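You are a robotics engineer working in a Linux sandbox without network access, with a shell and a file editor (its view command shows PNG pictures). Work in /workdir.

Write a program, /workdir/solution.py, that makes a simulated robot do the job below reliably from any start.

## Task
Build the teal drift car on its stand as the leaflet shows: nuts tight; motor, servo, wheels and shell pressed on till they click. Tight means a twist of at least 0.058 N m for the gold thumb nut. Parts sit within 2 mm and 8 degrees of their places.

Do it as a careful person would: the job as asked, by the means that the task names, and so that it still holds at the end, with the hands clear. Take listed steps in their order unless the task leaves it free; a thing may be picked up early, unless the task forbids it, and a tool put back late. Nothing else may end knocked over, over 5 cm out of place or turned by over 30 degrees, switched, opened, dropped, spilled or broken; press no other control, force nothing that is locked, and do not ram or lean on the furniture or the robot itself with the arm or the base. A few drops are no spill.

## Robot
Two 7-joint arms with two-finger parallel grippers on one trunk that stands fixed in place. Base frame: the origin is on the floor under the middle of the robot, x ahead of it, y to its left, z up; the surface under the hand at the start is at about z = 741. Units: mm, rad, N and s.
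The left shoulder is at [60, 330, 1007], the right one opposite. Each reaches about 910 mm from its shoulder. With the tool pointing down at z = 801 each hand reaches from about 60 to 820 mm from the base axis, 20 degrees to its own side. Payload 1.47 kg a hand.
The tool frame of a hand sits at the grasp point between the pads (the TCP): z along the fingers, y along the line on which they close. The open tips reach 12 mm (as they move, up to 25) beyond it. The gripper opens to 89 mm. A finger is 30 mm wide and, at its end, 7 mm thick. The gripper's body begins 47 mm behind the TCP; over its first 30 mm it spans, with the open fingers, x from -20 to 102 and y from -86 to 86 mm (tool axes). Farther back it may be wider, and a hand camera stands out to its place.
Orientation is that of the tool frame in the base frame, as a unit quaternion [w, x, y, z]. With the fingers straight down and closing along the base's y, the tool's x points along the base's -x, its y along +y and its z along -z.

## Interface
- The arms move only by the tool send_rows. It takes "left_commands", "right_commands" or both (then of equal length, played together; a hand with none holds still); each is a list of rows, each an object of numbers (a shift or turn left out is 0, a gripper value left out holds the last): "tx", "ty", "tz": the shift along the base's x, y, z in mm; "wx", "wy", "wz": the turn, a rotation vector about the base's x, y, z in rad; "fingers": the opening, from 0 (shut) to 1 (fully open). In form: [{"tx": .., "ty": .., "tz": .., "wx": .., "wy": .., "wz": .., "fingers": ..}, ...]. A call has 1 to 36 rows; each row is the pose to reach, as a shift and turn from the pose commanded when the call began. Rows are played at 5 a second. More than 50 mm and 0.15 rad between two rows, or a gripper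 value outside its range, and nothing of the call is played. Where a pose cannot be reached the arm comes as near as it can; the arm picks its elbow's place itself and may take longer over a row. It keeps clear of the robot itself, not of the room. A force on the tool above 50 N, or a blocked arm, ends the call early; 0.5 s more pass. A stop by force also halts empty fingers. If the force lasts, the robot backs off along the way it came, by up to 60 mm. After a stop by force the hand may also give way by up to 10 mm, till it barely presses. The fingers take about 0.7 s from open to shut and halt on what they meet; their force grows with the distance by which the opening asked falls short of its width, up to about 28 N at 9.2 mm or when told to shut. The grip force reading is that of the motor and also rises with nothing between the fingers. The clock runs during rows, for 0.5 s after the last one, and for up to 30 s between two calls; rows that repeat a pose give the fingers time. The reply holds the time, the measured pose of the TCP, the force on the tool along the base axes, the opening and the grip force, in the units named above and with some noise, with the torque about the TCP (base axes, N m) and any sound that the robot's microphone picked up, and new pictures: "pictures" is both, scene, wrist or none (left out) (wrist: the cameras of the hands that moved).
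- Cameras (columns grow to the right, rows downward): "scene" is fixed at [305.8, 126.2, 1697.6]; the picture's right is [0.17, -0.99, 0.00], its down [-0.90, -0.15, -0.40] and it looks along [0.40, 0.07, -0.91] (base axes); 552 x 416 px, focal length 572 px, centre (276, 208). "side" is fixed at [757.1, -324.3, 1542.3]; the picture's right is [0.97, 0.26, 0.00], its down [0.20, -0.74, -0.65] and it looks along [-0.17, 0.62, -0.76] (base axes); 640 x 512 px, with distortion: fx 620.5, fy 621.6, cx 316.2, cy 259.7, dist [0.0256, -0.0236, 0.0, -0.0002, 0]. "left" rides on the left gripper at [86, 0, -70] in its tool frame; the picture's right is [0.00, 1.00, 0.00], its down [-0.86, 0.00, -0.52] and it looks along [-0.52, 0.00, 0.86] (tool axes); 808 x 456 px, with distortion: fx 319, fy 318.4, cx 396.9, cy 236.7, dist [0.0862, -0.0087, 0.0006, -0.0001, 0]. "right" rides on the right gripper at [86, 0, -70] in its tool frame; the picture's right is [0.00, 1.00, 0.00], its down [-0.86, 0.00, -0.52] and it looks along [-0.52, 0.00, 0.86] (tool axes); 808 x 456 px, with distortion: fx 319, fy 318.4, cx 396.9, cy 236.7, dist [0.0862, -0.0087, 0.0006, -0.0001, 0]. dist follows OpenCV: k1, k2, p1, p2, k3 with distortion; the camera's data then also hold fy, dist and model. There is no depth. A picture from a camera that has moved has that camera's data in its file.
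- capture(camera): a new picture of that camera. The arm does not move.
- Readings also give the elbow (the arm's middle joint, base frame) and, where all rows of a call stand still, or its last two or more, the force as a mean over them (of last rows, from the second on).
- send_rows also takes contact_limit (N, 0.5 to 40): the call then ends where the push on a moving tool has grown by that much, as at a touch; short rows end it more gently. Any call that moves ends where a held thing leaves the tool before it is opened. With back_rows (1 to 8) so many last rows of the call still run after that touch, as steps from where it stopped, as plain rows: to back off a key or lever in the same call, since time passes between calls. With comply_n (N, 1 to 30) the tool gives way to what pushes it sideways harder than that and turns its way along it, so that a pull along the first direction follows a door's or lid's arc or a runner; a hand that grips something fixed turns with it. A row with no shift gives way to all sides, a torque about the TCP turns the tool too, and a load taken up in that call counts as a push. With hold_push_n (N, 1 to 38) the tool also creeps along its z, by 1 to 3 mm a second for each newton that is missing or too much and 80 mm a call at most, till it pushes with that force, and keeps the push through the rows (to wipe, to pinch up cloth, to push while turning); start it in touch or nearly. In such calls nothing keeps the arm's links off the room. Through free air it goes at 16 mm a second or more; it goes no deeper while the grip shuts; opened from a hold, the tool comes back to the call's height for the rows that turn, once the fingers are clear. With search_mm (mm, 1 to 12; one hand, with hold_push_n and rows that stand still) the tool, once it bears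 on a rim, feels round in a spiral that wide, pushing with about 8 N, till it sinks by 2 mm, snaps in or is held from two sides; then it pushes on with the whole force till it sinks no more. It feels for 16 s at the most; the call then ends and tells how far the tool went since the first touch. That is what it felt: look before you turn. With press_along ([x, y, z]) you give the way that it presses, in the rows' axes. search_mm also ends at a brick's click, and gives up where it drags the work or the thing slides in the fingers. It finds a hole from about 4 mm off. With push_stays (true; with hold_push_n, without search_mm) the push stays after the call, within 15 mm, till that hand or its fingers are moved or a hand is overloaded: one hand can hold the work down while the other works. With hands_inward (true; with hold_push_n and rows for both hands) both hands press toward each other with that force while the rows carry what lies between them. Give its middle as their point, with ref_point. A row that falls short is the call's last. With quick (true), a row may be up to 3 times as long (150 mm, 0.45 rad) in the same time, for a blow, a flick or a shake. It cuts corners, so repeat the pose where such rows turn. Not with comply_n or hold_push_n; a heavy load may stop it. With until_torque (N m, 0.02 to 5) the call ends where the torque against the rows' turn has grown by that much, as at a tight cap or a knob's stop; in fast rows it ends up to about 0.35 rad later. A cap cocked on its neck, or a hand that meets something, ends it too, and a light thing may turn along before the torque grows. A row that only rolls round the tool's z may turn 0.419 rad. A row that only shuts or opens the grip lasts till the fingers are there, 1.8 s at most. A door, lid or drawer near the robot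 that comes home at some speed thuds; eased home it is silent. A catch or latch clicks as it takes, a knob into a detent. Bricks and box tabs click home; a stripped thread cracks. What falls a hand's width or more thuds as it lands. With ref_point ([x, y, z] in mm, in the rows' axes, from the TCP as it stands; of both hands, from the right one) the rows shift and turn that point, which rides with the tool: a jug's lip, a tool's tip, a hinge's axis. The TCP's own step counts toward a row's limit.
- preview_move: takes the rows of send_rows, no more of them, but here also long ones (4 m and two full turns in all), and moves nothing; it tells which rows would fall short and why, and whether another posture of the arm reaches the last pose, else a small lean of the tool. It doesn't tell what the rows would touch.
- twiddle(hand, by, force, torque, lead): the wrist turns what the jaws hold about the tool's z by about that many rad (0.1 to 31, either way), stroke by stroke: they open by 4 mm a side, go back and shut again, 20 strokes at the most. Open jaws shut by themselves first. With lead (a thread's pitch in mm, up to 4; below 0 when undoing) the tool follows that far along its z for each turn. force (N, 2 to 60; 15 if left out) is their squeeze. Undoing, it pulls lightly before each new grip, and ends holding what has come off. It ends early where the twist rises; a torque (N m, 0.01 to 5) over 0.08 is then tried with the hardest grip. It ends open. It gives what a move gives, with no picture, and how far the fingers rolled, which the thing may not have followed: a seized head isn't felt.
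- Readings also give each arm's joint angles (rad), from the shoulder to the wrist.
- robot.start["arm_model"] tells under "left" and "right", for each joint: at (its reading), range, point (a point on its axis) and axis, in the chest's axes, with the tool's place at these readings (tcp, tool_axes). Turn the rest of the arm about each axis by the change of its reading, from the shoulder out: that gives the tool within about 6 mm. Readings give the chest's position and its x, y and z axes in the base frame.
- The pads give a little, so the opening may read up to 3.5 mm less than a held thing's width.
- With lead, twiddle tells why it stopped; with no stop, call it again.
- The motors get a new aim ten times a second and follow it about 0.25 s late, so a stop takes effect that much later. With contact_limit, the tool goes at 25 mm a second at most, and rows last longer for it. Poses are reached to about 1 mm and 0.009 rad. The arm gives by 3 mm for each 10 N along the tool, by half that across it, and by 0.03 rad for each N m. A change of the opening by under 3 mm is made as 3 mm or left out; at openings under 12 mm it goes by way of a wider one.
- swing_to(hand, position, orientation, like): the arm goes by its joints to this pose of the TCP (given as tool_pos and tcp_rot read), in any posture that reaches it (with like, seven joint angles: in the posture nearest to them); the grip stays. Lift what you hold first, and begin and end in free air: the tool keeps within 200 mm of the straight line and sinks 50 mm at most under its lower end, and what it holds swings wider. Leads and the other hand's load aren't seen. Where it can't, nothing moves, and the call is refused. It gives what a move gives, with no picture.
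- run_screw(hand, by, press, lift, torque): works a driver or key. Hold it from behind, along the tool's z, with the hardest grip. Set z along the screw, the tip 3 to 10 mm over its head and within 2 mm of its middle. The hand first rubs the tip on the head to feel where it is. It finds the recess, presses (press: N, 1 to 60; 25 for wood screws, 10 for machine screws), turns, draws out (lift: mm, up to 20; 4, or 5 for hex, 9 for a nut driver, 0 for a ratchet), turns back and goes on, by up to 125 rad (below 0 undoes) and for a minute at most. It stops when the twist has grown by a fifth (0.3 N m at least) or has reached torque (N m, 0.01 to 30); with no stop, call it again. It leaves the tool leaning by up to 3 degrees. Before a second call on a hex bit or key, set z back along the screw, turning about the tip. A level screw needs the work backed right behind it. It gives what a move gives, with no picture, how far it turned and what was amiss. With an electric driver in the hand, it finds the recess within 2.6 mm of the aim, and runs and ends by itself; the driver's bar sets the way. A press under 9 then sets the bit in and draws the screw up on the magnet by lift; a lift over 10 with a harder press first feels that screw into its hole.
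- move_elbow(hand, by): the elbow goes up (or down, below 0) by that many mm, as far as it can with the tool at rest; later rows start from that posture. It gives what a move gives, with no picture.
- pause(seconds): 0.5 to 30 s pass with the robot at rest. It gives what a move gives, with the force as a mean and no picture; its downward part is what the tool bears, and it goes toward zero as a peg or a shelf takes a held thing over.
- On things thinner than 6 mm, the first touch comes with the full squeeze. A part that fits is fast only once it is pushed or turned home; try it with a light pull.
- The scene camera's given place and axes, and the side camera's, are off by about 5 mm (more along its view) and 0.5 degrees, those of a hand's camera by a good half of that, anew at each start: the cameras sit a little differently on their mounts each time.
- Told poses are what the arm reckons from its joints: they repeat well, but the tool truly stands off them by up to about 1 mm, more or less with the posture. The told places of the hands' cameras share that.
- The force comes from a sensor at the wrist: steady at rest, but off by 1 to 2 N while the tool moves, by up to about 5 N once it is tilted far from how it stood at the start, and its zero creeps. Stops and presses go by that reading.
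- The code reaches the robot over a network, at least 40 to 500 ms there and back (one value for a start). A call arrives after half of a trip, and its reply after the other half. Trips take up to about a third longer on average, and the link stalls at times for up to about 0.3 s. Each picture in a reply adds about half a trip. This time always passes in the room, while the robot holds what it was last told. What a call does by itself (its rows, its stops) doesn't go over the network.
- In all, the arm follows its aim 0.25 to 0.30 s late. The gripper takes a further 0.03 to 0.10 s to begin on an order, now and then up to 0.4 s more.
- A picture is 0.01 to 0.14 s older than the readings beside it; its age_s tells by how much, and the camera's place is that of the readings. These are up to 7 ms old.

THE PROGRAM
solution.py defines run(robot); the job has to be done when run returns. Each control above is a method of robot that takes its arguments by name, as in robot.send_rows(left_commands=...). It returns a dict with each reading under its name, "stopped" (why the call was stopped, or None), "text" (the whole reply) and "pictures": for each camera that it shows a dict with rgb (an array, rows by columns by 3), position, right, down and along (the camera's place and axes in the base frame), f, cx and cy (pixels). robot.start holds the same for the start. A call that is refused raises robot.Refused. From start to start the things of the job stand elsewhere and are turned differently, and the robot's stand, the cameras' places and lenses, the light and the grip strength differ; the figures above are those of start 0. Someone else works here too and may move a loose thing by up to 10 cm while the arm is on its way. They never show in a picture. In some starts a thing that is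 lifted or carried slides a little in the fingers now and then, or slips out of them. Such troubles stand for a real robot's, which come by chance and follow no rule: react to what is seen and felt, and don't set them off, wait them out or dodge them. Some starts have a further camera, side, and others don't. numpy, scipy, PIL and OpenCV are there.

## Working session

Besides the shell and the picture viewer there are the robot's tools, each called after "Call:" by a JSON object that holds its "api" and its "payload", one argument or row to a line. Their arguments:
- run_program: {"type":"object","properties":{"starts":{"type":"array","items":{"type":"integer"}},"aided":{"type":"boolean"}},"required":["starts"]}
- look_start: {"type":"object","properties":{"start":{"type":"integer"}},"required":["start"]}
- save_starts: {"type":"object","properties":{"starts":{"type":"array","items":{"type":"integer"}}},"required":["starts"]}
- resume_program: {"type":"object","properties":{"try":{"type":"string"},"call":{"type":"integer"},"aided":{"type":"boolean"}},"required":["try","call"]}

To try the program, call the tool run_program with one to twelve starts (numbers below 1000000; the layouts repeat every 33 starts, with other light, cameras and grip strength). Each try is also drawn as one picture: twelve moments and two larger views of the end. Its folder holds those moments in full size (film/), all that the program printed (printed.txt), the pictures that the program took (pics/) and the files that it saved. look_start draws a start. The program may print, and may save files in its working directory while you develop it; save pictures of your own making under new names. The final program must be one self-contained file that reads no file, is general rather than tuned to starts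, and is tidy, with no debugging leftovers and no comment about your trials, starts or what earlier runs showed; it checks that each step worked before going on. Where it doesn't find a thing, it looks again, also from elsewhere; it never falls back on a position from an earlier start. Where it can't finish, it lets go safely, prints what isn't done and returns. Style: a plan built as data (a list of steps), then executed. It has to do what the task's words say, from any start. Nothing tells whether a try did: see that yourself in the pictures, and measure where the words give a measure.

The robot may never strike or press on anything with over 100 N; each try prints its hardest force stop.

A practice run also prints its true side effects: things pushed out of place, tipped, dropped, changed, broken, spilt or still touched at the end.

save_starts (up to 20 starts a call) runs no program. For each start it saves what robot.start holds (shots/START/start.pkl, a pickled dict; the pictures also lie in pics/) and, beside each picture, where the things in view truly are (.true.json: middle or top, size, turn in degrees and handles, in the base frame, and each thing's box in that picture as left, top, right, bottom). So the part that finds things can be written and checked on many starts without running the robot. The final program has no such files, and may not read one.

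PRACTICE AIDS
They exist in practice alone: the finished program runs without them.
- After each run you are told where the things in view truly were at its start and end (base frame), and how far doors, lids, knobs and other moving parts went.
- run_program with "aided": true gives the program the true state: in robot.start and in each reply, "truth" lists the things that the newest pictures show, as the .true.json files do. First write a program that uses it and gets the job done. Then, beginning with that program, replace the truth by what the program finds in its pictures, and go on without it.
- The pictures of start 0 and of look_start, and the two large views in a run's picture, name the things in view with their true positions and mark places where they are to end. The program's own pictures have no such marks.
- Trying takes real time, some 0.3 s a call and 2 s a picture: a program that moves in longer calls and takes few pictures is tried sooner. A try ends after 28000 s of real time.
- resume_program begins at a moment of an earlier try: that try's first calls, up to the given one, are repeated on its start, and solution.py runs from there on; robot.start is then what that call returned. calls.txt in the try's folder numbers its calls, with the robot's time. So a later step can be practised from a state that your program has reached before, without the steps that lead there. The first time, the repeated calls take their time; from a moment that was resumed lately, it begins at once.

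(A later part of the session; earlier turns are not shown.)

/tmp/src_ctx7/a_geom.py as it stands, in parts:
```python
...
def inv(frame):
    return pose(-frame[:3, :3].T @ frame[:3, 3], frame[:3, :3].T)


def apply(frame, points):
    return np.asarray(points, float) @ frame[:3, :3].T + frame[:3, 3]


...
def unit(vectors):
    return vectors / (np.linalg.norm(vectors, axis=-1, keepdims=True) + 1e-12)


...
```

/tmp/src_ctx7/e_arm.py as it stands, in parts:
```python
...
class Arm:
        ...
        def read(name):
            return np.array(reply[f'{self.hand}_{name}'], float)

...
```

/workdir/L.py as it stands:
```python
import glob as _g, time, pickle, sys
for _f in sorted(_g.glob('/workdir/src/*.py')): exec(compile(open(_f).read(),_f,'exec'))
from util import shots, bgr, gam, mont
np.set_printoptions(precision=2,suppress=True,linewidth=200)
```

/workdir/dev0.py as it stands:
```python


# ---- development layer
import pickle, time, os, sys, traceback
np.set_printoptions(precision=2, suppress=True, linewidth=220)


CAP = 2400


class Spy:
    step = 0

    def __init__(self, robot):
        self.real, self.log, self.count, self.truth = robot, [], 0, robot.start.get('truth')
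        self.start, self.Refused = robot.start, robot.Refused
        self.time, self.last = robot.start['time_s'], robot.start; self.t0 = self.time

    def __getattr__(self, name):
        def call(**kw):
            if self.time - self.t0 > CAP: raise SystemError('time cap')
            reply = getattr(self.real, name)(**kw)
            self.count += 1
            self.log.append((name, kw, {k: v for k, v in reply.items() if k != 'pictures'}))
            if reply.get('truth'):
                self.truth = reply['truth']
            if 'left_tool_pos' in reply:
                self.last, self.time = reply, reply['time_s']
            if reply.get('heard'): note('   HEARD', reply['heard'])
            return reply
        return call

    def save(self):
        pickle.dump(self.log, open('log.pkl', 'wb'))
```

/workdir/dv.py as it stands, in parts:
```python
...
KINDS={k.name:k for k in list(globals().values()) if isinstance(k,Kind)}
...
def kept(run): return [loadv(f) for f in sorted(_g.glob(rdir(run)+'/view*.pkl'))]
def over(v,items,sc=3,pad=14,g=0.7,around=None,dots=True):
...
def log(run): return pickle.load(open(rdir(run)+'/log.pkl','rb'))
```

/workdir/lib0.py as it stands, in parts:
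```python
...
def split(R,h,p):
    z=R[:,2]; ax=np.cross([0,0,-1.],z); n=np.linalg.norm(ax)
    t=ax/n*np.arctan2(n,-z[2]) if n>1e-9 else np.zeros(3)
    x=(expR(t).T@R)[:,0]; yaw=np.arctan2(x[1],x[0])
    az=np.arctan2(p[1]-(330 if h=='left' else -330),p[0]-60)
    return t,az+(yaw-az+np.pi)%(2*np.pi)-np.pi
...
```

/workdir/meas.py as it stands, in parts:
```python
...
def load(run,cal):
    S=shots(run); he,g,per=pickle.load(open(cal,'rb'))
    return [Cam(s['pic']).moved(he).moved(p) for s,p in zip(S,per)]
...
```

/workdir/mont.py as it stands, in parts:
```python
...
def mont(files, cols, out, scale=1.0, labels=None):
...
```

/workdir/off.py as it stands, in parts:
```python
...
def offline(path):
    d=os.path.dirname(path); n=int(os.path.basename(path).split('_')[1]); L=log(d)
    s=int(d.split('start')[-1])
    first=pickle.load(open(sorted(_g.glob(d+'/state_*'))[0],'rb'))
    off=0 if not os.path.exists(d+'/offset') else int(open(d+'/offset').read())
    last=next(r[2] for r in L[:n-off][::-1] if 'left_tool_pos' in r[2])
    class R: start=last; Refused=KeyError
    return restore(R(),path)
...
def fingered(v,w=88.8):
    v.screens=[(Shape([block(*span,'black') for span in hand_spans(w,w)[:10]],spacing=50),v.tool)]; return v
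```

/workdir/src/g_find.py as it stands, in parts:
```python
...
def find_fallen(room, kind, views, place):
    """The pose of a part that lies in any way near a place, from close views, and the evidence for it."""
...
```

```bash
cd /workdir && for s in 2 7 16 27 30 18; do echo "=== $s"; grep -E "==|DROP|suspect|found|TROUBLE|END" runs/025_start$s/notes.txt | cut -c1-260; done; cat dv.py off.py
```

```text
=== 2
[14 22s] == motor
[28 50s] DROP car
[43 68s]    suspect 0.68 [651.71 178.69 812.  ]
[55 93s] found [652.54 177.79 800.79] [ 13.36 -15.39 -96.59] [650.12 178.12 808.3 ] [(array([1397.25,    0.71]), 0.27), (array([1475.53,    0.79]), 0.47), (array([1367.5 ,    0.71]), 0.3), (array([1539.55,    0.79]), 0.64), (array([1365.77,    0.73]), 0.28)]
[55 93s] == servo
[68 122s] DROP car
[83 143s]    suspect 0.66 [690.04 199.65 807.  ]
[83 143s]    suspect 0.25 [693.18 178.75 758.01]
[83 143s]    suspect 0.12 [698.74 236.99 758.01]
[95 170s] found [687.1  193.41 810.45] [-28.95 118.22  63.53] [690.06 199.37 807.86] [(array([892.25,   0.78]), 0.85), (array([854.59,   0.77]), 0.71), (array([865.73,   0.74]), 0.61), (array([856.45,   0.77]), 0.49), (array([845.09,   0.74]), 0.43)]
[95 170s] == speed controller
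[102 188s] TROUBLE the speed controller is not where it was
[116 208s]    suspect 0.71 [451.9  241.85 746.01]
[129 225s] found [452.6  242.69 739.79] [ 0.1  -0.41 -9.46] [452.56 242.69 745.21] [(array([1591.05,    0.84]), 0.79), (array([1375.36,    0.74]), 0.35), (array([1369.96,    0.74]), 0.53), (array([1277.96,    0.72]), 0.35), (array([1265.9,    0.7]), 0.26)]
[129 225s] == battery
[145 256s] DROP mat
[160 275s]    suspect 0.59 [515.39 -81.05 751.01]
[170 291s] found [519.38 -84.99 748.16] [  43.3   -94.86 -101.69] [515.54 -81.58 748.5 ] [(array([1621.45,    0.58]), 0.47), (array([1677.91,    0.62]), 0.64), (array([1678.43,    0.62]), 0.66), (array([1686.31,    0.62]), 0.66), (array([1659.77,    0.62]), 0.
[170 291s] == bumper
[185 321s] DROP car
[200 339s]    suspect 0.68 [604.4  109.74 747.01]
[212 361s] found [602.08 113.48 746.58] [87.21 27.04 27.57] [604.87 109.48 746.57] [(array([1849.06,    0.88]), 0.81), (array([1832.3 ,    0.88]), 0.77), (array([1746.81,    0.85]), 0.57), (array([1749.81,    0.85]), 0.57), (array([1610.93,    0.76]), 0.33)]
[212 361s] == top deck
[229 388s] DROP rack
[244 409s]    suspect 0.81 [583.28 334.56 747.01]
[256 426s] found [582.79 334.86 746.18] [-0.72 -0.84 87.63] [582.78 334.86 746.98] [(array([1804.79,    0.83]), 0.85), (array([1049.12,    0.57]), 0.36), (array([867.31,   0.47]), 0.21), (array([1243.22,    0.65]), 0.35), (array([1078.13,    0.53]), 0.19)]
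[256 426s] == nut
[277 464s] DROP mat
[292 486s]    suspect 0.68 [502.01  83.19 749.01]
[292 486s]    suspect 0.29 [573.92  21.89 748.01]
[292 486s]    suspect 0.28 [620.18 322.94 748.01]
[292 486s]    suspect 0.27 [549.97 356.27 750.01]
[292 486s]    suspect 0.26 [649.28  26.41 748.01]
[292 486s]    suspect 0.25 [545.03 338.79 747.01]
[292 486s]    suspect 0.23 [615.37  23.84 749.01]
[292 486s]    suspect 0.20 [676.68  80.89 756.01]
[292 486s]    suspect 0.20 [673.55  67.27 747.01]
[292 486s]    suspect 0.15 [676.56 134.84 810.  ]
[292 486s]    suspect 0.13 [671.52 128.72 797.  ]
[302 501s] found [507.72  79.96 748.45] [ 56.66 -88.87 -85.93] [502.39  82.43 748.26] [(array([582.3 ,   0.74]), 0.56), (array([596.75,   0.79]), 0.71), (array([559.2 ,   0.73]), 0.56), (array([575.55,   0.75]), 0.63), (array([529.59,   0.68]), 0.42)]
[302 501s] == nut
[316 523s] DROP rack
[331 544s]    suspect 0.55 [679.25  80.94 754.01]
[331 544s]    suspect 0.27 [546.42 337.19 748.01]
[331 544s]    suspect 0.27 [574.3   22.22 747.01]
[331 544s]    suspect 0.26 [648.99  26.2  748.01]
[331 544s]    suspect 0.26 [622.94 331.23 748.01]
[331 544s]    suspect 0.25 [601.44 347.69 747.01]
[331 544s]    suspect 0.22 [675.16  69.15 747.01]
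[331 544s]    suspect 0.22 [613.8   24.48 748.01]
[331 544s]    suspect 0.21 [615.7  319.46 750.01]
[331 544s]    suspect 0.21 [681.18 131.98 809.  ]
[347 564s] found [683.34  82.57 756.38] [103.35 -85.22 -37.81] [678.9   81.43 752.69] [(array([451.72,   0.57]), 0.37), (array([452.95,   0.61]), 0.44), (array([439.3 ,   0.57]), 0.66), (array([443.06,   0.57]), 0.69), (array([439.33,   0.59]), 0.44)]
[347 564s] == wheel
[347 564s] == wheel
[347 564s] == wheel
[347 564s] == shell
[369 603s] DROP mat
[384 622s]    suspect 0.36 [418.86 391.4  758.01]
[384 622s]    suspect 0.27 [950.62 397.55 758.01]
[393 640s] found [403.71 407.4  741.26] [ -0.21   0.39 131.48] [403.7  407.53 761.26] [(array([19484.66,     0.67]), 0.7), (array([16867.22,     0.43]), 0.0), (array([17669.02,     0.43]), 0.0), (array([11790.98,     0.35]), 0.2), (array([13010.11,     0.39]),
[393 640s] END cpu 137.58 wall 727.16
=== 7
[14 22s] == motor
[18 38s] TROUBLE the motor is not where it was
[32 58s]    suspect 0.43 [674.41 196.63 756.39]
[32 58s]    suspect 0.37 [667.55 141.61 809.66]
[46 85s] found [674.51 197.05 742.69] [   1.3    -2.13 -101.4 ] [674.23 197.15 750.58] [(array([1092.89,    0.56]), 0.64), (array([927.97,   0.48]), 0.6), (array([1052.66,    0.53]), 0.57), (array([1079.44,    0.56]), 0.59), (array([949.6 ,   0.48]), 0.52)]
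[46 85s] == servo
[61 123s] DROP mat
[76 144s]    suspect 0.70 [500.02 219.45 754.39]
[90 163s] found [505.41 224.98 753.8 ] [ 100.48   41.76 -101.11] [500.37 219.94 753.84] [(array([1001.18,    0.73]), 0.77), (array([939.42,   0.68]), 0.65), (array([882.23,   0.6 ]), 0.34), (array([869.54,   0.59]), 0.29), (array([907.44,   0.69]), 0.66)]
[90 163s] == speed controller
[103 189s] DROP car
[118 209s]    suspect 0.84 [595.83 124.65 805.66]
[132 236s] found [601.75 124.96 806.93] [ 69.82 -68.77 -68.03] [596.33 124.85 806.9 ] [(array([945.1 ,   0.82]), 0.62), (array([865.35,   0.77]), 0.52), (array([899.23,   0.77]), 0.57), (array([927.63,   0.79]), 0.45), (array([876.  ,   0.78]), 0.38)]
[132 236s] == battery
[149 268s] DROP mat
[164 288s]    suspect 0.75 [424.08 -48.09 747.39]
[174 304s] found [427.79 -44.19 747.51] [ 85.78 -30.42 -30.79] [424.54 -48.18 747.54] [(array([2181.24,    0.78]), 0.61), (array([2260.54,    0.81]), 0.88), (array([2263.63,    0.82]), 0.9), (array([2152.4 ,    0.78]), 0.59), (array([2161.26,    0.76]), 0.48)]
[174 304s] == bumper
[185 330s] DROP rack
[200 351s]    suspect 0.79 [644.09 304.53 751.39]
[213 369s] found [644.18 304.39 746.36] [ 0.74  0.4  59.11] [644.24 304.35 751.24] [(array([1388.21,    0.85]), 0.72), (array([1368.85,    0.82]), 0.67), (array([1353.33,    0.82]), 0.64), (array([1162.14,    0.71]), 0.29), (array([1346.29,    0.81]), 0.59)]
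[213 369s] == top deck
[226 392s] DROP rack
[241 410s]    suspect 0.59 [652.68  45.3  758.39]
[257 437s] found [655.58  45.82 747.12] [-7.98  6.54 25.05] [655.65  45.95 747.9 ] [(array([2328.11,    0.84]), 0.78), (array([1126.99,    0.57]), 0.39), (array([1090.89,    0.56]), 0.38), (array([2322.57,    0.83]), 0.57), (array([2249.88,    0.82]), 0.65)]
[257 437s] == nut
[268 460s] DROP mat
[283 480s]    suspect 0.74 [501.   118.14 748.39]
[283 480s]    suspect 0.36 [735.3   48.68 758.39]
[283 480s]    suspect 0.36 [680.63  38.75 748.39]
[283 480s]    suspect 0.31 [683.11 292.8  747.39]
[283 480s]    suspect 0.31 [644.74  22.68 752.39]
[283 480s]    suspect 0.31 [605.74  24.48 747.39]
[283 480s]    suspect 0.29 [608.58 313.96 747.39]
[283 480s]    suspect 0.22 [614.58 329.73 751.39]
[283 480s]    suspect 0.18 [720.14  85.15 797.66]
[283 480s]    suspect 0.14 [586.45  80.66 811.66]
[283 480s]    suspect 0.13 [679.79  77.77 798.66]
[283 480s]    suspect 0.12 [684.54  96.1  825.66]
[283 480s]    suspect 0.12 [714.3   94.71 810.66]
[283 480s]    suspect 0.12 [624.5   77.93 809.66]
[295 498s] found [507.23 120.61 748.86] [ 79.26 -54.68 -55.35] [501.68 118.65 748.73] [(array([573.34,   0.73]), 0.55), (array([592.74,   0.8 ]), 0.71), (array([590.37,   0.77]), 0.66), (array([591.62,   0.77]), 0.67), (array([557.71,   0.73]), 0.44)]
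[295 498s] == nut
[309 522s] DROP car
[324 541s]    suspect 0.77 [648.96 127.59 806.66]
[324 541s]    suspect 0.36 [682.7   28.93 748.39]
[324 541s]    suspect 0.36 [737.18  46.97 758.39]
[324 541s]    suspect 0.31 [683.41 292.05 749.39]
[324 541s]    suspect 0.30 [609.43 315.05 747.39]
[324 541s]    suspect 0.30 [606.06  25.21 747.39]
[324 541s]    suspect 0.28 [643.86  22.7  754.39]
[324 541s]    suspect 0.27 [675.52  40.46 750.39]
[324 541s]    suspect 0.24 [614.21 328.57 750.39]
[324 541s]    suspect 0.20 [619.65  33.54 750.39]
[324 541s]    suspect 0.17 [720.28  85.69 797.66]
[324 541s]    suspect 0.13 [684.38  95.61 825.66]
[324 541s]    suspect 0.12 [677.78  79.02 797.66]
[324 541s]    suspect 0.12 [586.71  78.84 809.66]
[324 541s]    suspect 0.10 [714.49  95.26 809.66]
[337 560s] found [651.33 122.87 806.38] [  26.28 -118.66 -109.23] [648.87 128.2  805.89] [(array([543.23,   0.73]), 0.45), (array([547.89,   0.79]), 0.63), (array([536.82,   0.75]), 0.52), (array([514.81,   0.72]), 0.49), (array([557.15,   0.8 ]), 0.63)]
[337 560s] == wheel
[337 560s] == wheel
[337 560s] == wheel
[337 560s] == shell
[351 584s] DROP mat
[366 605s]    suspect 0.34 [610.87 -89.48 757.39]
[366 605s]    suspect 0.19 [945.82 317.33 758.39]
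[375 622s] found [607.28 -91.98 743.91] [   0.49   -0.2  -152.82] [607.14 -91.96 763.91] [(array([19846.1,     0.7]), 0.64), (array([17388.9 ,     0.42]), 0.0), (array([16755.75,     0.41]), 0.0), (array([11891.14,     0.34]), 0.1), (array([14284.21,     0.37]
[375 622s] END cpu 133.47 wall 719.79
=== 16
[14 23s] == motor
[27 54s] DROP rack
[42 76s]    suspect 0.65 [622.32 320.28 752.9 ]
[56 99s] found [631.37 322.69 753.64] [ 76.2  -55.82 -57.96] [623.81 320.43 753.76] [(array([1001.86,    0.66]), 0.54), (array([905.47,   0.61]), 0.41), (array([894.14,   0.63]), 0.35), (array([698.  ,   0.47]), 0.62), (array([615.11,   0.43]), 0.4)]
[56 99s] == servo
[70 133s] DROP car
[85 156s]    suspect 0.78 [657.68 162.84 808.24]
[96 176s] found [655.08 164.2  815.23] [ -4.8  163.04  -2.47] [657.16 164.05 808.4 ] [(array([1283.98,    0.83]), 0.76), (array([1281.71,    0.83]), 0.83), (array([1210.15,    0.79]), 0.56), (array([1211.83,    0.79]), 0.51), (array([1142.28,    0.78]), 0.5)]
[96 176s] == speed controller
[110 211s] DROP car
[125 233s]    suspect 0.81 [624.51 252.53 750.9 ]
[137 255s] found [624.56 253.68 744.32] [ 4.58  0.47 92.54] [624.87 253.44 749.73] [(array([1541.59,    0.84]), 0.75), (array([1377.91,    0.78]), 0.41), (array([1359.06,    0.77]), 0.43), (array([1358.91,    0.78]), 0.36), (array([1358.09,    0.76]), 0.4)]
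[137 255s] == battery
[150 283s] DROP car
[165 306s]    suspect 0.66 [702.93  65.85 749.9 ]
[176 327s] found [702.41  65.68 743.34] [ 1.77  1.98 83.57] [702.63  65.68 748.48] [(array([2304.47,    0.75]), 0.82), (array([2288.97,    0.77]), 0.65), (array([2289.59,    0.78]), 0.65), (array([1973.54,    0.72]), 0.35), (array([2257.  ,    0.77]), 0.69)]
[176 327s] == bumper
[186 349s] TROUBLE the part slipped out of the fingers
[200 371s]    suspect 0.64 [739.27 370.24 747.9 ]
[212 390s] found [738.85 370.32 743.11] [ 0.1   0.21 11.16] [738.87 370.31 747.99] [(array([1843.45,    0.84]), 0.56), (array([1824.45,    0.84]), 0.54), (array([1878.68,    0.88]), 0.62), (array([1874.88,    0.87]), 0.66), (array([1831.93,    0.87]), 0.54)]
[212 390s] == top deck
[225 417s] DROP rack
[240 439s]    suspect 0.60 [625.44  44.18 749.9 ]
[251 457s] found [625.93  43.87 747.01] [ 4.35 -6.9  69.82] [625.89  43.77 747.81] [(array([2267.72,    0.86]), 0.72), (array([1375.28,    0.58]), 0.32), (array([1395.53,    0.6 ]), 0.33), (array([2268.07,    0.86]), 0.75), (array([2267.57,    0.86]), 0.71)]
[251 457s] == nut
[265 488s] DROP car
[280 512s]    suspect 0.69 [669.49 178.64 810.24]
[280 512s]    suspect 0.30 [662.88 322.12 748.9 ]
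[280 512s]    suspect 0.29 [597.93  79.21 747.9 ]
[280 512s]    suspect 0.28 [588.82 308.97 748.9 ]
[280 512s]    suspect 0.21 [643.47 314.59 750.9 ]
[280 512s]    suspect 0.19 [771.21  98.35 749.9 ]
[280 512s]    suspect 0.18 [650.37  68.64 750.9 ]
[280 512s]    suspect 0.18 [620.53  77.22 748.9 ]
[280 512s]    suspect 0.17 [609.32 306.89 750.9 ]
[280 512s]    suspect 0.16 [631.1 337.7 752.9]
[280 512s]    suspect 0.11 [579.22 143.5  821.24]
[292 532s] found [669.08 175.74 802.09] [  6.89  34.44 175.91] [669.53 177.95 807.53] [(array([459.2 ,   0.65]), 0.66), (array([449.14,   0.65]), 0.45), (array([447.24,   0.64]), 0.51), (array([460.35,   0.68]), 0.78), (array([437.44,   0.64]), 0.47)]
[292 532s] == nut
[309 563s] DROP mat
[325 589s]    suspect 0.58 [535.23  -5.69 752.9 ]
[325 589s]    suspect 0.30 [663.24 322.54 748.9 ]
[325 589s]    suspect 0.30 [588.63 308.69 748.9 ]
[325 589s]    suspect 0.27 [596.69  78.39 747.9 ]
[325 589s]    suspect 0.19 [654.25  65.66 748.9 ]
[325 589s]    suspect 0.17 [632.39 337.84 750.9 ]
[325 589s]    suspect 0.14 [648.49 314.87 750.9 ]
[325 589s]    suspect 0.13 [619.47 335.53 755.9 ]
[338 612s] found [534.11 -12.47 749.25] [  9.37 122.28 118.75] [535.24  -6.69 749.1 ] [(array([556.25,   0.72]), 0.56), (array([559.04,   0.75]), 0.58), (array([585.18,   0.78]), 0.65), (array([533.8 ,   0.71]), 0.57), (array([550.2 ,   0.75]), 0.54)]
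[338 612s] == wheel
[338 612s] == wheel
[338 612s] == wheel
[338 612s] == shell
[352 638s] DROP mat
[367 662s]    suspect 0.40 [461.36 283.56 758.9 ]
[367 662s]    suspect 0.20 [958.2  382.44 758.9 ]
[376 691s] found [463.99 291.28 742.16] [ -0.94  -2.03 118.4 ] [463.45 290.92 762.15] [(array([20236.  ,     0.69]), 0.64), (array([18167.86,     0.45]), 0.0), (array([18129.89,     0.45]), 0.0), (array([14094.96,     0.42]), 0.1), (array([13802.64,     0.41])
[376 691s] END cpu 130.55 wall 734.55
=== 27
[14 22s] == motor
[26 54s] DROP mat
[41 75s]    suspect 0.77 [452.45 252.2  748.27]
[53 94s] found [447.48 258.75 747.57] [88.52 30.3  29.09] [452.31 252.51 747.27] [(array([1389.66,    0.71]), 0.65), (array([1180.86,    0.6 ]), 0.63), (array([711.01,   0.36]), 0.48), (array([1007.39,    0.52]), 0.35), (array([996.35,   0.51]), 0.39)]
[53 94s] == servo
[67 129s] DROP car
[82 148s]    suspect 0.42 [631.2  188.63 750.27]
[95 175s] found [631.32 186.27 742.41] [ -0.33   0.68 -21.36] [631.41 186.29 749.55] [(array([944.76,   0.74]), 0.76), (array([839.99,   0.54]), 0.49), (array([880.36,   0.58]), 0.66), (array([833.94,   0.57]), 0.7), (array([764.05,   0.52]), 0.41)]
[95 175s] == speed controller
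[110 204s] DROP car
[125 225s]    suspect 0.79 [623.5  123.3  813.48]
[136 247s] found [618.71 123.82 812.31] [119.74 -10.63 123.11] [624.04 122.83 812.46] [(array([1218.9 ,    0.73]), 0.61), (array([1224.79,    0.71]), 0.58), (array([1086.11,    0.65]), 0.4), (array([1081.99,    0.63]), 0.42), (array([1053.66,    0.66]), 0.35)]
[136 247s] == battery
[156 283s] DROP mat
[171 304s]    suspect 0.68 [534.62 -57.62 748.27]
[183 323s] found [533.93 -57.63 742.57] [ -3.34  -6.42 133.63] [533.53 -57.95 747.69] [(array([1836.45,    0.62]), 0.52), (array([1965.49,    0.66]), 0.58), (array([1645.73,    0.6 ]), 0.4), (array([1840.17,    0.62]), 0.54), (array([1841.04,    0.62]), 0.55)]
[183 323s] == bumper
[197 350s] DROP rack
[212 369s]    suspect 0.66 [580.7  228.97 750.27]
[225 389s] found [581.05 227.24 745.58] [-6.83  6.2  56.89] [581.23 227.97 750.4 ] [(array([1694.91,    0.86]), 0.69), (array([1675.37,    0.86]), 0.65), (array([1701.46,    0.87]), 0.7), (array([1682.53,    0.86]), 0.61), (array([1489.64,    0.79]), 0.41)]
[225 389s] == top deck
[240 415s] DROP rack
[255 434s]    suspect 0.59 [760.14  25.47 745.27]
[269 454s] found [759.89  26.09 745.72] [ 0.51  0.54 81.48] [759.9   26.09 746.52] [(array([2514.9 ,    0.86]), 0.81), (array([1706.89,    0.64]), 0.26), (array([1275.2 ,    0.59]), 0.32), (array([1217.43,    0.58]), 0.27), (array([2287.93,    0.79]), 0.49)]
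[269 454s] == nut
[282 487s] DROP mat
[297 508s]    suspect 0.74 [500.81  45.9  748.27]
[297 508s]    suspect 0.36 [532.3  212.07 747.27]
[297 508s]    suspect 0.34 [592.49  30.01 747.27]
[297 508s]    suspect 0.33 [657.31  -6.17 747.27]
[297 508s]    suspect 0.32 [608.99 207.58 747.27]
[297 508s]    suspect 0.31 [605.42 193.58 747.27]
[297 508s]    suspect 0.30 [625.13  11.87 747.27]
[297 508s]    suspect 0.23 [650.88 -20.38 747.27]
[297 508s]    suspect 0.22 [742.31  33.01 748.27]
[297 508s]    suspect 0.16 [636.82  80.12 816.48]
[297 508s]    suspect 0.13 [619.58 153.16 805.48]
[297 508s]    suspect 0.12 [581.69 141.43 815.48]
[297 508s]    suspect 0.11 [573.11 156.19 799.48]
[307 525s] found [506.56  44.6  748.73] [ 65.51 -73.35 -75.68] [500.73  45.34 748.85] [(array([567.51,   0.75]), 0.59), (array([550.25,   0.7 ]), 0.43), (array([564.54,   0.73]), 0.55), (array([564.86,   0.73]), 0.55), (array([544.38,   0.7 ]), 0.41)]
[307 525s] == nut
[323 551s] DROP rack
[338 571s]    suspect 0.60 [738.2   51.82 751.27]
[338 571s]    suspect 0.36 [592.8   31.6  747.27]
[338 571s]    suspect 0.33 [531.89 210.85 747.27]
[338 571s]    suspect 0.33 [605.59 192.78 748.27]
[338 571s]    suspect 0.30 [625.94  11.67 747.27]
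[338 571s]    suspect 0.29 [657.45  -5.57 747.27]
[338 571s]    suspect 0.22 [740.14  26.4  753.27]
[338 571s]    suspect 0.20 [651.15 -20.78 747.27]
[338 571s]    suspect 0.17 [729.02  95.6  812.48]
[338 571s]    suspect 0.14 [572.17  82.97 811.48]
[338 571s]    suspect 0.13 [619.82 151.18 808.48]
[338 571s]    suspect 0.12 [586.53 153.28 800.48]
[338 571s]    suspect 0.10 [712.56  91.72 804.48]
[353 591s] found [736.69  59.07 748.95] [91.25 12.66 12.56] [738.31  53.42 748.76] [(array([596.81,   0.82]), 0.64), (array([582.54,   0.75]), 0.5), (array([576.41,   0.77]), 0.59), (array([562.19,   0.76]), 0.55), (array([586.36,   0.77]), 0.62)]
[353 591s] == wheel
[368 615s] DROP rack
[383 637s]    suspect 0.32 [ 757.13 -103.97  758.27]
[383 637s]    suspect 0.26 [757.14  31.47 752.27]
[383 637s]    suspect 0.25 [ 393.89 -184.59  758.27]
[383 637s]    suspect 0.22 [407.11 426.44 752.27]
[383 637s]    suspect 0.22 [393.21  95.57 758.27]
[383 637s]    suspect 0.19 [956.67 -71.66 758.27]
[383 637s]    suspect 0.14 [392.7  154.52 756.27]
[394 654s] found [755.87 -92.52 767.03] [38.44 51.7  97.09] [755.87 -92.52 767.03] [(array([314.6,   0.3]), 0.34), (array([313.11,   0.3 ]), 0.35), (array([308.98,   0.28]), 0.38), (array([314.41,   0.29]), 0.39), (array([289.65,   0.26]), 0.35)]
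[394 654s] == wheel
[394 654s] == wheel
[394 654s] == shell
[399 664s] TROUBLE the shell is not where it was
[413 686s]    suspect 0.31 [ 676.08 -113.98  758.27]
[423 703s] found [ 682.33 -113.24  743.53] [-0.07  0.41 22.18] [ 682.46 -113.19  763.53] [(array([18727.52,     0.72]), 0.64), (array([15740.26,     0.41]), 0.0), (array([15010.3 ,     0.39]), 0.0), (array([12279.35,     0.36]), 0.0), (array([12081.09,     0.4
[423 703s] END cpu 132.03 wall 783.67
=== 30
[14 20s] == motor
[26 57s] DROP rack
[41 77s]    suspect 0.72 [588.45 180.24 751.19]
[41 77s]    suspect 0.37 [596.57 139.13 802.14]
[57 116s] found [597.07 180.44 753.56] [-71.33 -76.1   65.69] [589.23 180.24 752.7 ] [(array([1140.19,    0.66]), 0.62), (array([1014.92,    0.58]), 0.53), (array([1153.59,    0.67]), 0.52), (array([758.68,   0.44]), 0.5), (array([1020.96,    0.59]), 0.52)]
[57 116s] == servo
[73 148s] DROP rack
[88 167s]    suspect 0.66 [621.96  -8.49 748.19]
[101 185s] found [620.31  -8.22 753.3 ] [105.95 142.9    3.01] [620.66  -8.18 746.17] [(array([1243.1 ,    0.78]), 0.55), (array([1250.34,    0.78]), 0.57), (array([1136.7 ,    0.75]), 0.66), (array([1115.29,    0.75]), 0.62), (array([1237.  ,    0.79]), 0.72)
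[101 185s] == speed controller
[113 213s] DROP rack
[128 235s]    suspect 0.69 [665.6  -16.71 747.19]
[138 248s] found [667.12 -14.27 742.97] [ 3.   -0.03 37.04] [667.2  -14.53 748.38] [(array([1534.89,    0.84]), 0.74), (array([1339.26,    0.77]), 0.63), (array([1252.21,    0.71]), 0.45), (array([1458.56,    0.83]), 0.58), (array([1534.99,    0.84]), 0.77)]
[138 248s] == battery
[152 273s] DROP car
[167 294s]    suspect 0.55 [719.32  51.06 750.19]
[183 321s] found [714.89  47.97 748.92] [46.47 96.61 96.92] [718.9   51.19 748.93] [(array([2096.27,    0.69]), 0.58), (array([2156.34,    0.74]), 0.75), (array([2154.77,    0.74]), 0.76), (array([2090.31,    0.7 ]), 0.51), (array([2164.08,    0.74]), 0.67)]
[183 321s] == bumper
[201 354s] DROP rack
[216 374s]    suspect 0.73 [635.11 -30.8  758.19]
[226 388s] found [634.39 -31.03 754.32] [ -0.28   7.82 130.09] [634.6  -30.54 759.18] [(array([1918.67,    0.86]), 0.61), (array([1884.01,    0.86]), 0.57), (array([1920.28,    0.89]), 0.67), (array([1761.4 ,    0.82]), 0.48), (array([1886.66,    0.86]), 0.6)]
[226 388s] == top deck
[226 388s] == nut
[244 417s] DROP rack
[259 436s]    suspect 0.64 [599.31 -93.63 748.19]
[259 436s]    suspect 0.31 [623.52 179.27 751.19]
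[259 436s]    suspect 0.28 [667.05  45.28 748.19]
[259 436s]    suspect 0.23 [585.11 198.15 750.19]
[259 436s]    suspect 0.22 [633.49  62.71 758.19]
[259 436s]    suspect 0.21 [594.25  61.44 747.19]
[259 436s]    suspect 0.20 [547.04 197.22 747.19]
[259 436s]    suspect 0.19 [546.82 180.03 749.19]
[259 436s]    suspect 0.18 [635.15  51.77 750.19]
[259 436s]    suspect 0.13 [631.59 127.09 825.14]
[259 436s]    suspect 0.12 [593.86 126.59 823.14]
[259 436s]    suspect 0.12 [717.12 101.02 825.14]
[259 436s]    suspect 0.12 [719.65  85.72 806.14]
[259 436s]    suspect 0.11 [599.23 138.77 808.14]
[271 456s] found [597.7  -99.92 748.1 ] [ 13.04 125.66 120.07] [598.73 -94.13 747.82] [(array([556.41,   0.7 ]), 0.56), (array([570.96,   0.78]), 0.71), (array([575.95,   0.78]), 0.65), (array([537.56,   0.71]), 0.53), (array([523.23,   0.71]), 0.6)]
[271 456s] == nut
[283 476s] DROP rack
[298 496s]    suspect 0.43 [641.18 -59.4  758.19]
[298 496s]    suspect 0.33 [622.17 178.29 750.19]
[298 496s]    suspect 0.27 [587.6  196.83 748.19]
[298 496s]    suspect 0.27 [635.4   63.38 758.19]
[298 496s]    suspect 0.26 [668.78  51.4  750.19]
[298 496s]    suspect 0.22 [546.62 196.43 747.19]
[298 496s]    suspect 0.21 [547.43 178.96 748.19]
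[298 496s]    suspect 0.19 [593.61  61.37 747.19]
[298 496s]    suspect 0.18 [656.04  43.72 752.19]
[298 496s]    suspect 0.17 [638.9  -77.84 748.19]
[298 496s]    suspect 0.13 [634.11 126.24 825.14]
[298 496s]    suspect 0.13 [717.19  95.71 818.14]
[298 496s]    suspect 0.12 [594.39 125.53 823.14]
[298 496s]    suspect 0.12 [719.71  83.45 804.14]
[298 496s]    suspect 0.10 [598.8  138.65 808.14]
[309 512s] found [635.23 -60.41 762.58] [ 41.29 110.94  87.26] [639.44 -56.46 761.45] [(array([390.69,   0.61]), 0.35), (array([414.64,   0.65]), 0.57), (array([404.88,   0.64]), 0.6), (array([391.17,   0.62]), 0.35), (array([415.25,   0.65]), 0.53)]
[309 512s] == wheel
[309 512s] == wheel
[309 512s] == wheel
[309 512s] == shell
[323 538s] DROP mat
[338 559s] END cpu 103.30 wall 616.05
=== 18
[14 22s] == motor
[30 59s] DROP mat
[45 81s]    suspect 0.43 [427.94  45.76 746.92]
[56 100s] found [434.4   46.14 747.49] [ 75.15 -65.74 -62.31] [426.59  45.1  747.06] [(array([1096.4 ,    0.59]), 0.66), (array([919.71,   0.49]), 0.68), (array([965.48,   0.52]), 0.45), (array([1095.78,    0.59]), 0.59), (array([819.04,   0.44]), 0.44)]
[56 100s] == servo
[72 140s] DROP mat
[87 163s]    suspect 0.74 [425.51 250.07 746.92]
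[100 183s] found [425.88 250.47 739.76] [   0.66    0.94 -138.66] [425.85 250.36 746.89] [(array([1057.54,    0.84]), 0.85), (array([855.01,   0.61]), 0.45), (array([838.7,   0.6]), 0.42), (array([826.12,   0.58]), 0.47), (array([816.51,   0.58]), 0.46)]
[100 183s] == speed controller
[114 213s] DROP car
[129 236s]    suspect 0.74 [661.2  178.38 806.98]
[140 256s] found [659.71 177.77 801.74] [ 20.07   6.01 149.29] [661.15 177.82 806.97] [(array([1565.39,    0.86]), 0.68), (array([1378.92,    0.78]), 0.51), (array([1367.92,    0.77]), 0.34), (array([1315.82,    0.77]), 0.35), (array([1566.19,    0.86]), 0.7)]
[140 256s] == battery
[144 269s] TROUBLE the battery is not where it was
[158 294s]    suspect 0.65 [794.99 376.72 756.92]
[168 308s] found [797.85 379.38 741.95] [-0.51 -0.23 61.09] [797.81 379.41 747.1 ] [(array([2368.8 ,    0.79]), 0.78), (array([2296.74,    0.8 ]), 0.64), (array([2294.3,    0.8]), 0.64), (array([2036.27,    0.73]), 0.39), (array([2238.62,    0.78]), 0.6)]
[168 308s] == bumper
[181 338s] DROP car
[196 361s]    suspect 0.77 [669.41 178.13 815.98]
[207 383s] found [669.01 178.78 811.44] [ -15.16    6.98 -137.64] [670.1  178.71 816.19] [(array([1629.36,    0.83]), 0.67), (array([1435.48,    0.73]), 0.31), (array([1675.01,    0.85]), 0.67), (array([1656.83,    0.83]), 0.67), (array([1645.48,    0.83]), 0.
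[207 383s] == top deck
[218 406s] DROP rack
[233 428s]    suspect 0.39 [777.23 143.65 751.92]
[247 452s] found [779.11 141.85 749.48] [  7.77 123.91 123.26] [779.21 142.64 749.48] [(array([1550.15,    0.66]), 0.83), (array([1558.87,    0.66]), 0.85), (array([1216.56,    0.44]), 0.39), (array([840.8 ,   0.32]), 0.23), (array([1092.66,    0.47]), 0.35)]
[247 452s] == nut
[261 484s] DROP car
[276 510s]    suspect 0.30 [635.92 316.08 746.92]
[276 510s]    suspect 0.28 [603.35 328.81 749.92]
[276 510s]    suspect 0.26 [566.3  345.22 746.92]
[276 510s]    suspect 0.25 [642.22 330.65 746.92]
[276 510s]    suspect 0.24 [596.69  64.48 747.92]
[276 510s]    suspect 0.23 [573.07 359.27 749.92]
[276 510s]    suspect 0.21 [520.85  63.8  748.92]
[276 510s]    suspect 0.19 [560.94  63.41 757.92]
[276 510s]    suspect 0.17 [557.1   55.31 747.92]
[276 510s]    suspect 0.15 [739.14 190.66 802.98]
[276 510s]    suspect 0.14 [740.61 144.84 801.98]
[276 510s]    suspect 0.12 [714.07 138.62 817.98]
[276 510s]    suspect 0.10 [721.78 203.49 824.98]
[285 524s] found [646.34 326.28 744.7 ] [  44.36 -101.06  -97.96] [642.01 330.27 744.51] [(array([169.29,   0.33]), 0.28), (array([158.16,   0.31]), 0.3), (array([176.48,   0.33]), 0.37), (array([151.19,   0.3 ]), 0.32), (array([175.5 ,   0.33]), 0.38)]
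[285 524s] == nut
[300 551s] DROP mat
[315 575s]    suspect 0.68 [498.7  153.64 747.92]
[315 575s]    suspect 0.34 [635.04 315.68 746.92]
[315 575s]    suspect 0.30 [604.35 328.25 748.92]
[315 575s]    suspect 0.27 [567.17 344.44 746.92]
[315 575s]    suspect 0.22 [521.27  64.45 747.92]
[315 575s]    suspect 0.22 [572.87 359.03 749.92]
[315 575s]    suspect 0.16 [756.24 170.01 754.92]
[315 575s]    suspect 0.16 [555.58  48.33 746.92]
[315 575s]    suspect 0.15 [737.6  192.64 804.98]
[315 575s]    suspect 0.14 [735.85 141.25 808.98]
[315 575s]    suspect 0.12 [715.32 139.49 816.98]
[315 575s]    suspect 0.10 [712.93 205.31 822.98]
[327 594s] found [503.49 150.2  748.93] [  38.52 -102.62  -90.67] [499.07 154.07 748.56] [(array([522.72,   0.65]), 0.57), (array([537.07,   0.69]), 0.72), (array([523.16,   0.67]), 0.67), (array([495.95,   0.64]), 0.55), (array([494.02,   0.64]), 0.6)]
[327 594s] == wheel
[327 594s] == wheel
[327 594s] == wheel
[327 594s] == shell
[341 621s] DROP mat
[356 643s]    suspect 0.32 [515.12 117.44 752.92]
[356 643s]    suspect 0.20 [942.79 394.47 757.92]
[365 685s] found [510.69 126.79 749.09] [12.52 -0.59 -5.63] [510.27 122.47 768.61] [(array([16050.21,     0.43]), 0.0), (array([16516.99,     0.44]), 0.0), (array([18056.41,     0.66]), 0.7), (array([15676.94,     0.43]), 0.0), (array([16229.68,     0.45]), 0.
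[365 685s] END cpu 140.93 wall 774.58
exec(open('L.py').read())
KINDS={k.name:k for k in list(globals().values()) if isinstance(k,Kind)}
def rdir(run): return _g.glob(f'/workdir/runs/{run:03d}_*')[0] if isinstance(run,int) else run
def loadv(f):
    d=pickle.load(open(f,'rb')); v=View.__new__(View); v.__dict__.update(d); v.size=np.array(v.rgb.shape[1::-1]); v.cache={}; v.screens=[]; v.file=f; return v
def kept(run): return [loadv(f) for f in sorted(_g.glob(rdir(run)+'/view*.pkl'))]
def over(v,items,sc=3,pad=14,g=0.7,around=None,dots=True):
    L=[]
    for sh,T in items:
        idx,o=sh.seen_edges(apply(inv(T),v.eye)); P=apply(T,sh.points[idx]); m=v.shows(P); L.append((v.project(P)[m],o[m]))
    px=L[0][0] if around is None else v.project(around)
    if len(px)==0: return np.zeros((10,10,3),np.uint8)
    lo=np.maximum(px.min(0)-pad,0).astype(int); hi=np.minimum(px.max(0)+pad,v.size).astype(int)
    im=cv2.resize(gam(v.rgb[lo[1]:hi[1],lo[0]:hi[0],::-1],g),None,fx=sc,fy=sc,interpolation=cv2.INTER_CUBIC)
    for k,(px,oo) in enumerate(L if dots else []):
        for p,o in zip(px,oo): cv2.circle(im,tuple((((p-lo+.5)*sc-.5)*16).astype(int)),10,((0,255,0) if o else (0,255,255)) if k==0 else (255,0,255),-1,cv2.LINE_AA,4)
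    return im
def sheet(V,cols=4,sc=3,pad=14,out='v/m.png',car=False,dots=True):
    mont([over(v,[(KINDS[v.kind].shape,v.at)]+([(CHASSIS.shape,v.car)] if car and hasattr(v,'car') else []),sc,pad,dots=dots) for v in V],cols,out,labels=[v.file[-7:-4]+' '+v.tag for v in V])
def log(run): return pickle.load(open(rdir(run)+'/log.pkl','rb'))
exec(open('dv.py').read())
for _f in ('dev0.py','dev1.py'): exec(open(_f).read())
exec(open('dev2.py').read().split('real_run, real_carry')[0])
def offline(path):
    d=os.path.dirname(path); n=int(os.path.basename(path).split('_')[1]); L=log(d)
    s=int(d.split('start')[-1])
    first=pickle.load(open(sorted(_g.glob(d+'/state_*'))[0],'rb'))
    off=0 if not os.path.exists(d+'/offset') else int(open(d+'/offset').read())
    last=next(r[2] for r in L[:n-off][::-1] if 'left_tool_pos' in r[2])
    class R: start=last; Refused=KeyError
    return restore(R(),path)
import json
from PIL import Image
def picviews(d,cam='left'):
    V=[]
    for f in sorted(_g.glob(d+f'/pics/*_{cam}.json')):
        j=json.load(open(f)); j['rgb']=np.array(Image.open(f[:-5]+'.png')); v=View(j); v.tool=v.told@inv(CAMERA); v.file=f; V.append(v)
    return V
def fingered(v,w=88.8):
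    v.screens=[(Shape([block(*span,'black') for span in hand_spans(w,w)[:10]],spacing=50),v.tool)]; return v
```

```bash
cd /workdir && cat > drops.py <<'E'
exec(open('off.py').read())
def cases(run=25):
    out=[]
    for d in sorted(_g.glob(f'runs/{run:03d}_*')):
        V=kept(d)
        for st in sorted(_g.glob(d+'/state_*lost*.pkl')):
            n=int(st.split('lost')[1][:-4]); sv=[fingered(v) for v in V[n-6:n] if v.tag=='survey']
            rd=[]
            for v in V[n:n+4]:
                if v.tag!='round': break
                rd.append(fingered(v))
            out.append((d,st,KINDS[sv[-1].kind],sv,rd))
    return out
def truth_at(d,st,kind):
    L=log(d); n=int(os.path.basename(st).split('_')[1]); key={'speed controller':'controller','top deck':'top deck','wheel':'kit wheel'}.get(kind.name,kind.name)
    T=[]
    for r in L[n-8:n+16]:
        for t in r[2].get('truth') or []:
            if key in t['name'] and not any(np.allclose(t['centre'],u['centre'],atol=2) for u in T): T.append(t)
    return T
E
cat > /tmp/a1.py <<'E'
exec(open('drops.py').read())
res=[]
for d,st,kind,sv,rd in cases():
    if not rd: print(d,kind.name,'none',[t['centre'] for t in truth_at(d,st,kind)]); continue
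    job,_=offline(st); t0=time.time()
    o=find_fallen(job.room,kind,rd,rd[0].place)
    res.append((d,st,kind.name,o))
    b=max(o,key=lambda o:o[0][0]*(1+0.1*o[1]))
    T=truth_at(d,st,kind); m=apply(b[2],kind.middle)
    t=min(T,key=lambda t:np.linalg.norm(t['centre']-m)) if T else None
    print(d[-7:],kind.name,m,t and (t['centre'],t['yaw'],t.get('foot_top_z')),np.round(b[2][2,:3],2),f'{b[0][1]:.2f} {b[1]:.2f} {time.time()-t0:.1f}s')
pickle.dump(res,open('/tmp/res.pkl','wb'))
E
OMP_NUM_THREADS=1 python3 /tmp/a1.py
```

```text
start16 motor [623.81 320.43 753.76] ([625.0, 319.0, 753.0], -74.0, [745.0, 761.0]) [-0.02  1.    0.02] 0.66 0.54 10.7s
start16 servo [657.11 163.98 808.35] ([657.0, 165.0, 808.0], 4.0, [797.0, 818.0]) [ 0.29  0.04 -0.95] 0.83 0.83 6.1s
start16 speed controller [624.87 253.44 749.73] ([625.0, 254.0, 747.0], -86.0, [742.0, 753.0]) [0.05 0.05 1.  ] 0.84 0.75 3.5s
start16 battery [702.63  65.68 748.48] ([703.0, 66.0, 747.0], -96.0, [742.0, 753.0]) [-0.    0.04  1.  ] 0.75 0.82 3.1s
start16 bumper [738.92 370.32 747.99] ([739.0, 371.0, 747.0], -169.0, [742.0, 752.0]) [0.   0.01 1.  ] 0.87 0.66 3.2s
start16 top deck [625.89  43.77 747.81] ([626.0, 44.0, 747.0], 160.0, [742.0, 752.0]) [ 0.13 -0.01  0.99] 0.86 0.75 3.3s
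start16 nut [669.53 177.95 807.53] ([670.0, 179.0, 806.0], 72.0, [798.0, 815.0]) [0.07 0.38 0.92] 0.68 0.78 0.7s
start16 nut [535.24  -6.69 749.1 ] ([535.0, -6.0, 749.0], 171.0, [741.0, 756.0]) [-0.04  1.   -0.03] 0.78 0.65 0.8s
start16 shell [463.45 290.92 762.15] ([463.0, 291.0, 763.0], 29.0, [740.0, 786.0]) [ 0.   -0.03  1.  ] 0.69 0.64 28.0s
start18 motor [426.59  45.1  747.06] ([427.0, 43.0, 747.0], -82.0, [739.0, 755.0]) [-0.    1.   -0.05] 0.59 0.66 10.7s
start18 servo [425.85 250.36 746.89] ([427.0, 251.0, 747.0], -139.0, [740.0, 754.0]) [-0.01 -0.01  1.  ] 0.84 0.85 7.2s
start18 speed controller [661.15 177.82 806.97] ([662.0, 178.0, 808.0], 147.0, [799.0, 816.0]) [0.23 0.14 0.96] 0.86 0.70 3.9s
start18 battery [797.81 379.41 747.1 ] ([799.0, 380.0, 747.0], 61.0, [742.0, 753.0]) [-0.   -0.01  1.  ] 0.79 0.78 4.5s
start18 bumper [670.1  178.71 816.19] ([670.0, 179.0, 816.0], -138.0, [808.0, 825.0]) [ 0.16 -0.16  0.97] 0.85 0.67 3.9s
start18 top deck [779.21 142.64 749.48] ([780.0, 143.0, 750.0], -97.0, [742.0, 758.0]) [ 0.    1.   -0.01] 0.66 0.85 4.9s
start18 nut [642.01 330.27 744.51] ([633.0, 155.0, 755.0], -166.0, [745.0, 764.0]) [-0.    1.   -0.03] 0.33 0.37 1.1s
start18 nut [499.07 154.07 748.56] ([499.0, 154.0, 749.0], -130.0, [740.0, 758.0]) [ 0.13  0.99 -0.06] 0.69 0.72 1.1s
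start18 shell [510.27 122.47 768.61] ([511.0, 122.0, 770.0], -96.0, [742.0, 798.0]) [-0.    0.22  0.98] 0.66 0.70 27.7s
_start2 motor [650.12 178.12 808.3 ] ([650.0, 176.0, 809.0], -98.0, [799.0, 819.0]) [0.   0.31 0.95] 0.79 0.64 11.1s
_start2 servo [690.06 199.37 807.86] ([690.0, 199.0, 808.0], -180.0, [794.0, 822.0]) [-0.75  0.55 -0.36] 0.78 0.85 6.9s
_start2 speed controller [452.56 242.69 745.21] ([453.0, 243.0, 745.0], -10.0, [740.0, 751.0]) [0.01 0.   1.  ] 0.84 0.79 3.6s
_start2 battery [515.54 -81.58 748.5 ] ([515.0, -82.0, 749.0], 48.0, [742.0, 757.0]) [-0.01  1.    0.06] 0.62 0.66 4.6s
_start2 bumper [604.87 109.48 746.57] ([605.0, 109.0, 747.0], 35.0, [742.0, 752.0]) [ 0.01  1.   -0.  ] 0.88 0.81 3.6s
_start2 top deck [582.78 334.86 746.98] ([583.0, 335.0, 747.0], -3.0, [746.0, 748.0]) [ 0.   -0.02  1.  ] 0.83 0.85 4.6s
_start2 nut [502.39  82.43 748.26] ([502.0, 82.0, 749.0], 64.0, [739.0, 758.0]) [ 0.    1.   -0.03] 0.79 0.71 1.1s
_start2 nut [678.72  79.43 751.18] ([679.0, 79.0, 752.0], -175.0, [743.0, 760.0]) [-0.01  1.   -0.03] 0.57 0.69 1.0s
_start2 shell [403.7  407.53 761.26] ([404.0, 408.0, 762.0], 42.0, [740.0, 784.0]) [-0.  0.  1.] 0.67 0.70 28.7s
start27 motor [452.31 252.51 747.27] ([454.0, 254.0, 747.0], 38.0, [739.0, 755.0]) [-0.    1.   -0.04] 0.71 0.65 8.9s
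start27 servo [631.41 186.29 749.55] ([632.0, 187.0, 749.0], -22.0, [742.0, 756.0]) [-0.01 -0.01  1.  ] 0.74 0.76 4.3s
start27 speed controller [624.04 122.83 812.46] ([624.0, 124.0, 812.0], 9.0, [799.0, 825.0]) [1.   0.01 0.03] 0.71 0.58 3.1s
start27 battery [533.53 -57.95 747.69] ([534.0, -58.0, 747.0], -46.0, [742.0, 753.0]) [-0.01 -0.1   1.  ] 0.66 0.58 4.6s
start27 bumper [581.23 227.97 750.4 ] ([582.0, 229.0, 750.0], 57.0, [742.0, 758.0]) [-0.15 -0.05  0.99] 0.87 0.70 3.5s
start27 top deck [759.9   26.09 746.52] ([760.0, 26.0, 746.0], 172.0, [745.0, 747.0]) [-0.    0.01  1.  ] 0.86 0.81 4.5s
start27 nut [500.73  45.34 748.85] ([501.0, 46.0, 749.0], 86.0, [740.0, 757.0]) [-0.01  1.    0.02] 0.75 0.59 1.0s
start27 nut [738.31  53.42 748.76] ([739.0, 54.0, 749.0], -164.0, [741.0, 756.0]) [ 0.    1.   -0.03] 0.82 0.64 2.2s
start27 wheel [ 751.98 -102.45  764.95] ([757.0, 31.0, 752.0], -148.0, [747.0, 756.0]) [ 0.08  0.94 -0.34] 0.29 0.39 2.0s
start27 shell [ 682.46 -113.19  763.53] ([684.0, -113.0, 764.0], -67.0, [742.0, 786.0]) [-0.01  0.    1.  ] 0.72 0.64 24.9s
start30 motor [589.23 180.24 752.7 ] ([589.0, 183.0, 753.0], 91.0, [745.0, 761.0]) [ 0.04 -0.99 -0.11] 0.67 0.52 9.4s
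start30 servo [621.61  -7.79 747.07] ([622.0, -7.0, 747.0], 107.0, [742.0, 753.0]) [ 0.   -1.   -0.05] 0.79 0.72 6.3s
start30 speed controller [667.2  -14.53 748.38] ([667.0, -14.0, 747.0], 37.0, [742.0, 753.0]) [0.02 0.05 1.  ] 0.84 0.77 3.3s
start30 battery [718.96  51.19 749.04] ([719.0, 52.0, 749.0], -51.0, [742.0, 757.0]) [-0.01  1.    0.01] 0.74 0.76 4.1s
start30 bumper [634.6  -30.54 759.18] ([635.0, -30.0, 759.0], 130.0, [753.0, 766.0]) [-0.05  0.1   0.99] 0.89 0.67 3.8s
start30 nut [598.73 -94.13 747.82] ([599.0, -94.0, 749.0], 169.0, [740.0, 758.0]) [ 0.03  1.   -0.05] 0.78 0.65 0.7s
start30 nut [639.44 -56.43 761.43] ([641.0, -55.0, 762.0], -49.0, [755.0, 769.0]) [ 0.02  0.98 -0.18] 0.65 0.57 0.8s
runs/025_start30 shell none [[357.0, -107.0, 762.0]]
_start7 motor [674.23 197.15 750.58] ([674.0, 195.0, 750.0], -102.0, [742.0, 758.0]) [0.01 0.04 1.  ] 0.56 0.64 10.8s
_start7 servo [500.37 219.94 753.84] ([501.0, 221.0, 753.0], 45.0, [742.0, 765.0]) [-1.   -0.    0.01] 0.73 0.77 6.7s
_start7 speed controller [596.33 124.85 806.9 ] ([597.0, 125.0, 806.0], 92.0, [799.0, 814.0]) [ 0.01  1.   -0.  ] 0.82 0.62 3.4s
_start7 battery [424.54 -48.18 747.54] ([425.0, -48.0, 747.0], 141.0, [740.0, 755.0]) [-0.    1.    0.01] 0.82 0.90 4.4s
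_start7 bumper [644.24 304.35 751.24] ([645.0, 305.0, 751.0], 60.0, [746.0, 756.0]) [0.   0.01 1.  ] 0.85 0.72 3.5s
_start7 top deck [655.65  45.95 747.9 ] ([656.0, 47.0, 748.0], 115.0, [742.0, 754.0]) [-0.14 -0.11  0.98] 0.84 0.78 4.2s
_start7 nut [501.68 118.65 748.73] ([502.0, 119.0, 749.0], -73.0, [740.0, 758.0]) [-0.02  1.   -0.02] 0.80 0.71 1.0s
_start7 nut [648.87 128.2  805.89] ([649.0, 129.0, 806.0], 25.0, [797.0, 814.0]) [-0.    1.   -0.08] 0.80 0.63 1.1s
_start7 shell [607.14 -91.96 763.91] ([607.0, -91.0, 764.0], 117.0, [742.0, 786.0]) [-0.01  0.    1.  ] 0.70 0.64 26.2s
```

```bash
cd /workdir && cat > /tmp/a2.py <<'E'
exec(open('drops.py').read())
res=pickle.load(open('/tmp/res.pkl','rb')); C={st:rd for d,st,k,sv,rd in cases()}
ims=[];lab=[]
for d,st,name,o in res:
    if name not in sys.argv[1].split(','): continue
    kind=KINDS[name]; b=max(o,key=lambda o:o[0][0]*(1+0.1*o[1]))
    for v in C[st]:
        ims.append(over(v,[(kind.shape,b[2])],int(sys.argv[2]),8,dots=int(sys.argv[3]))); lab.append(d[-2:]+' '+str(np.round(unit(apply(inv(b[2]),v.eye)),1)))
mont(ims,8,'v/m.png',labels=lab)
E
OMP_NUM_THREADS=1 python3 /tmp/a2.py nut 4 0; python3 -c "
from PIL import Image; print(Image.open('/workdir/v/m.png').size)"
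```

```text
(1696, 1296)
```

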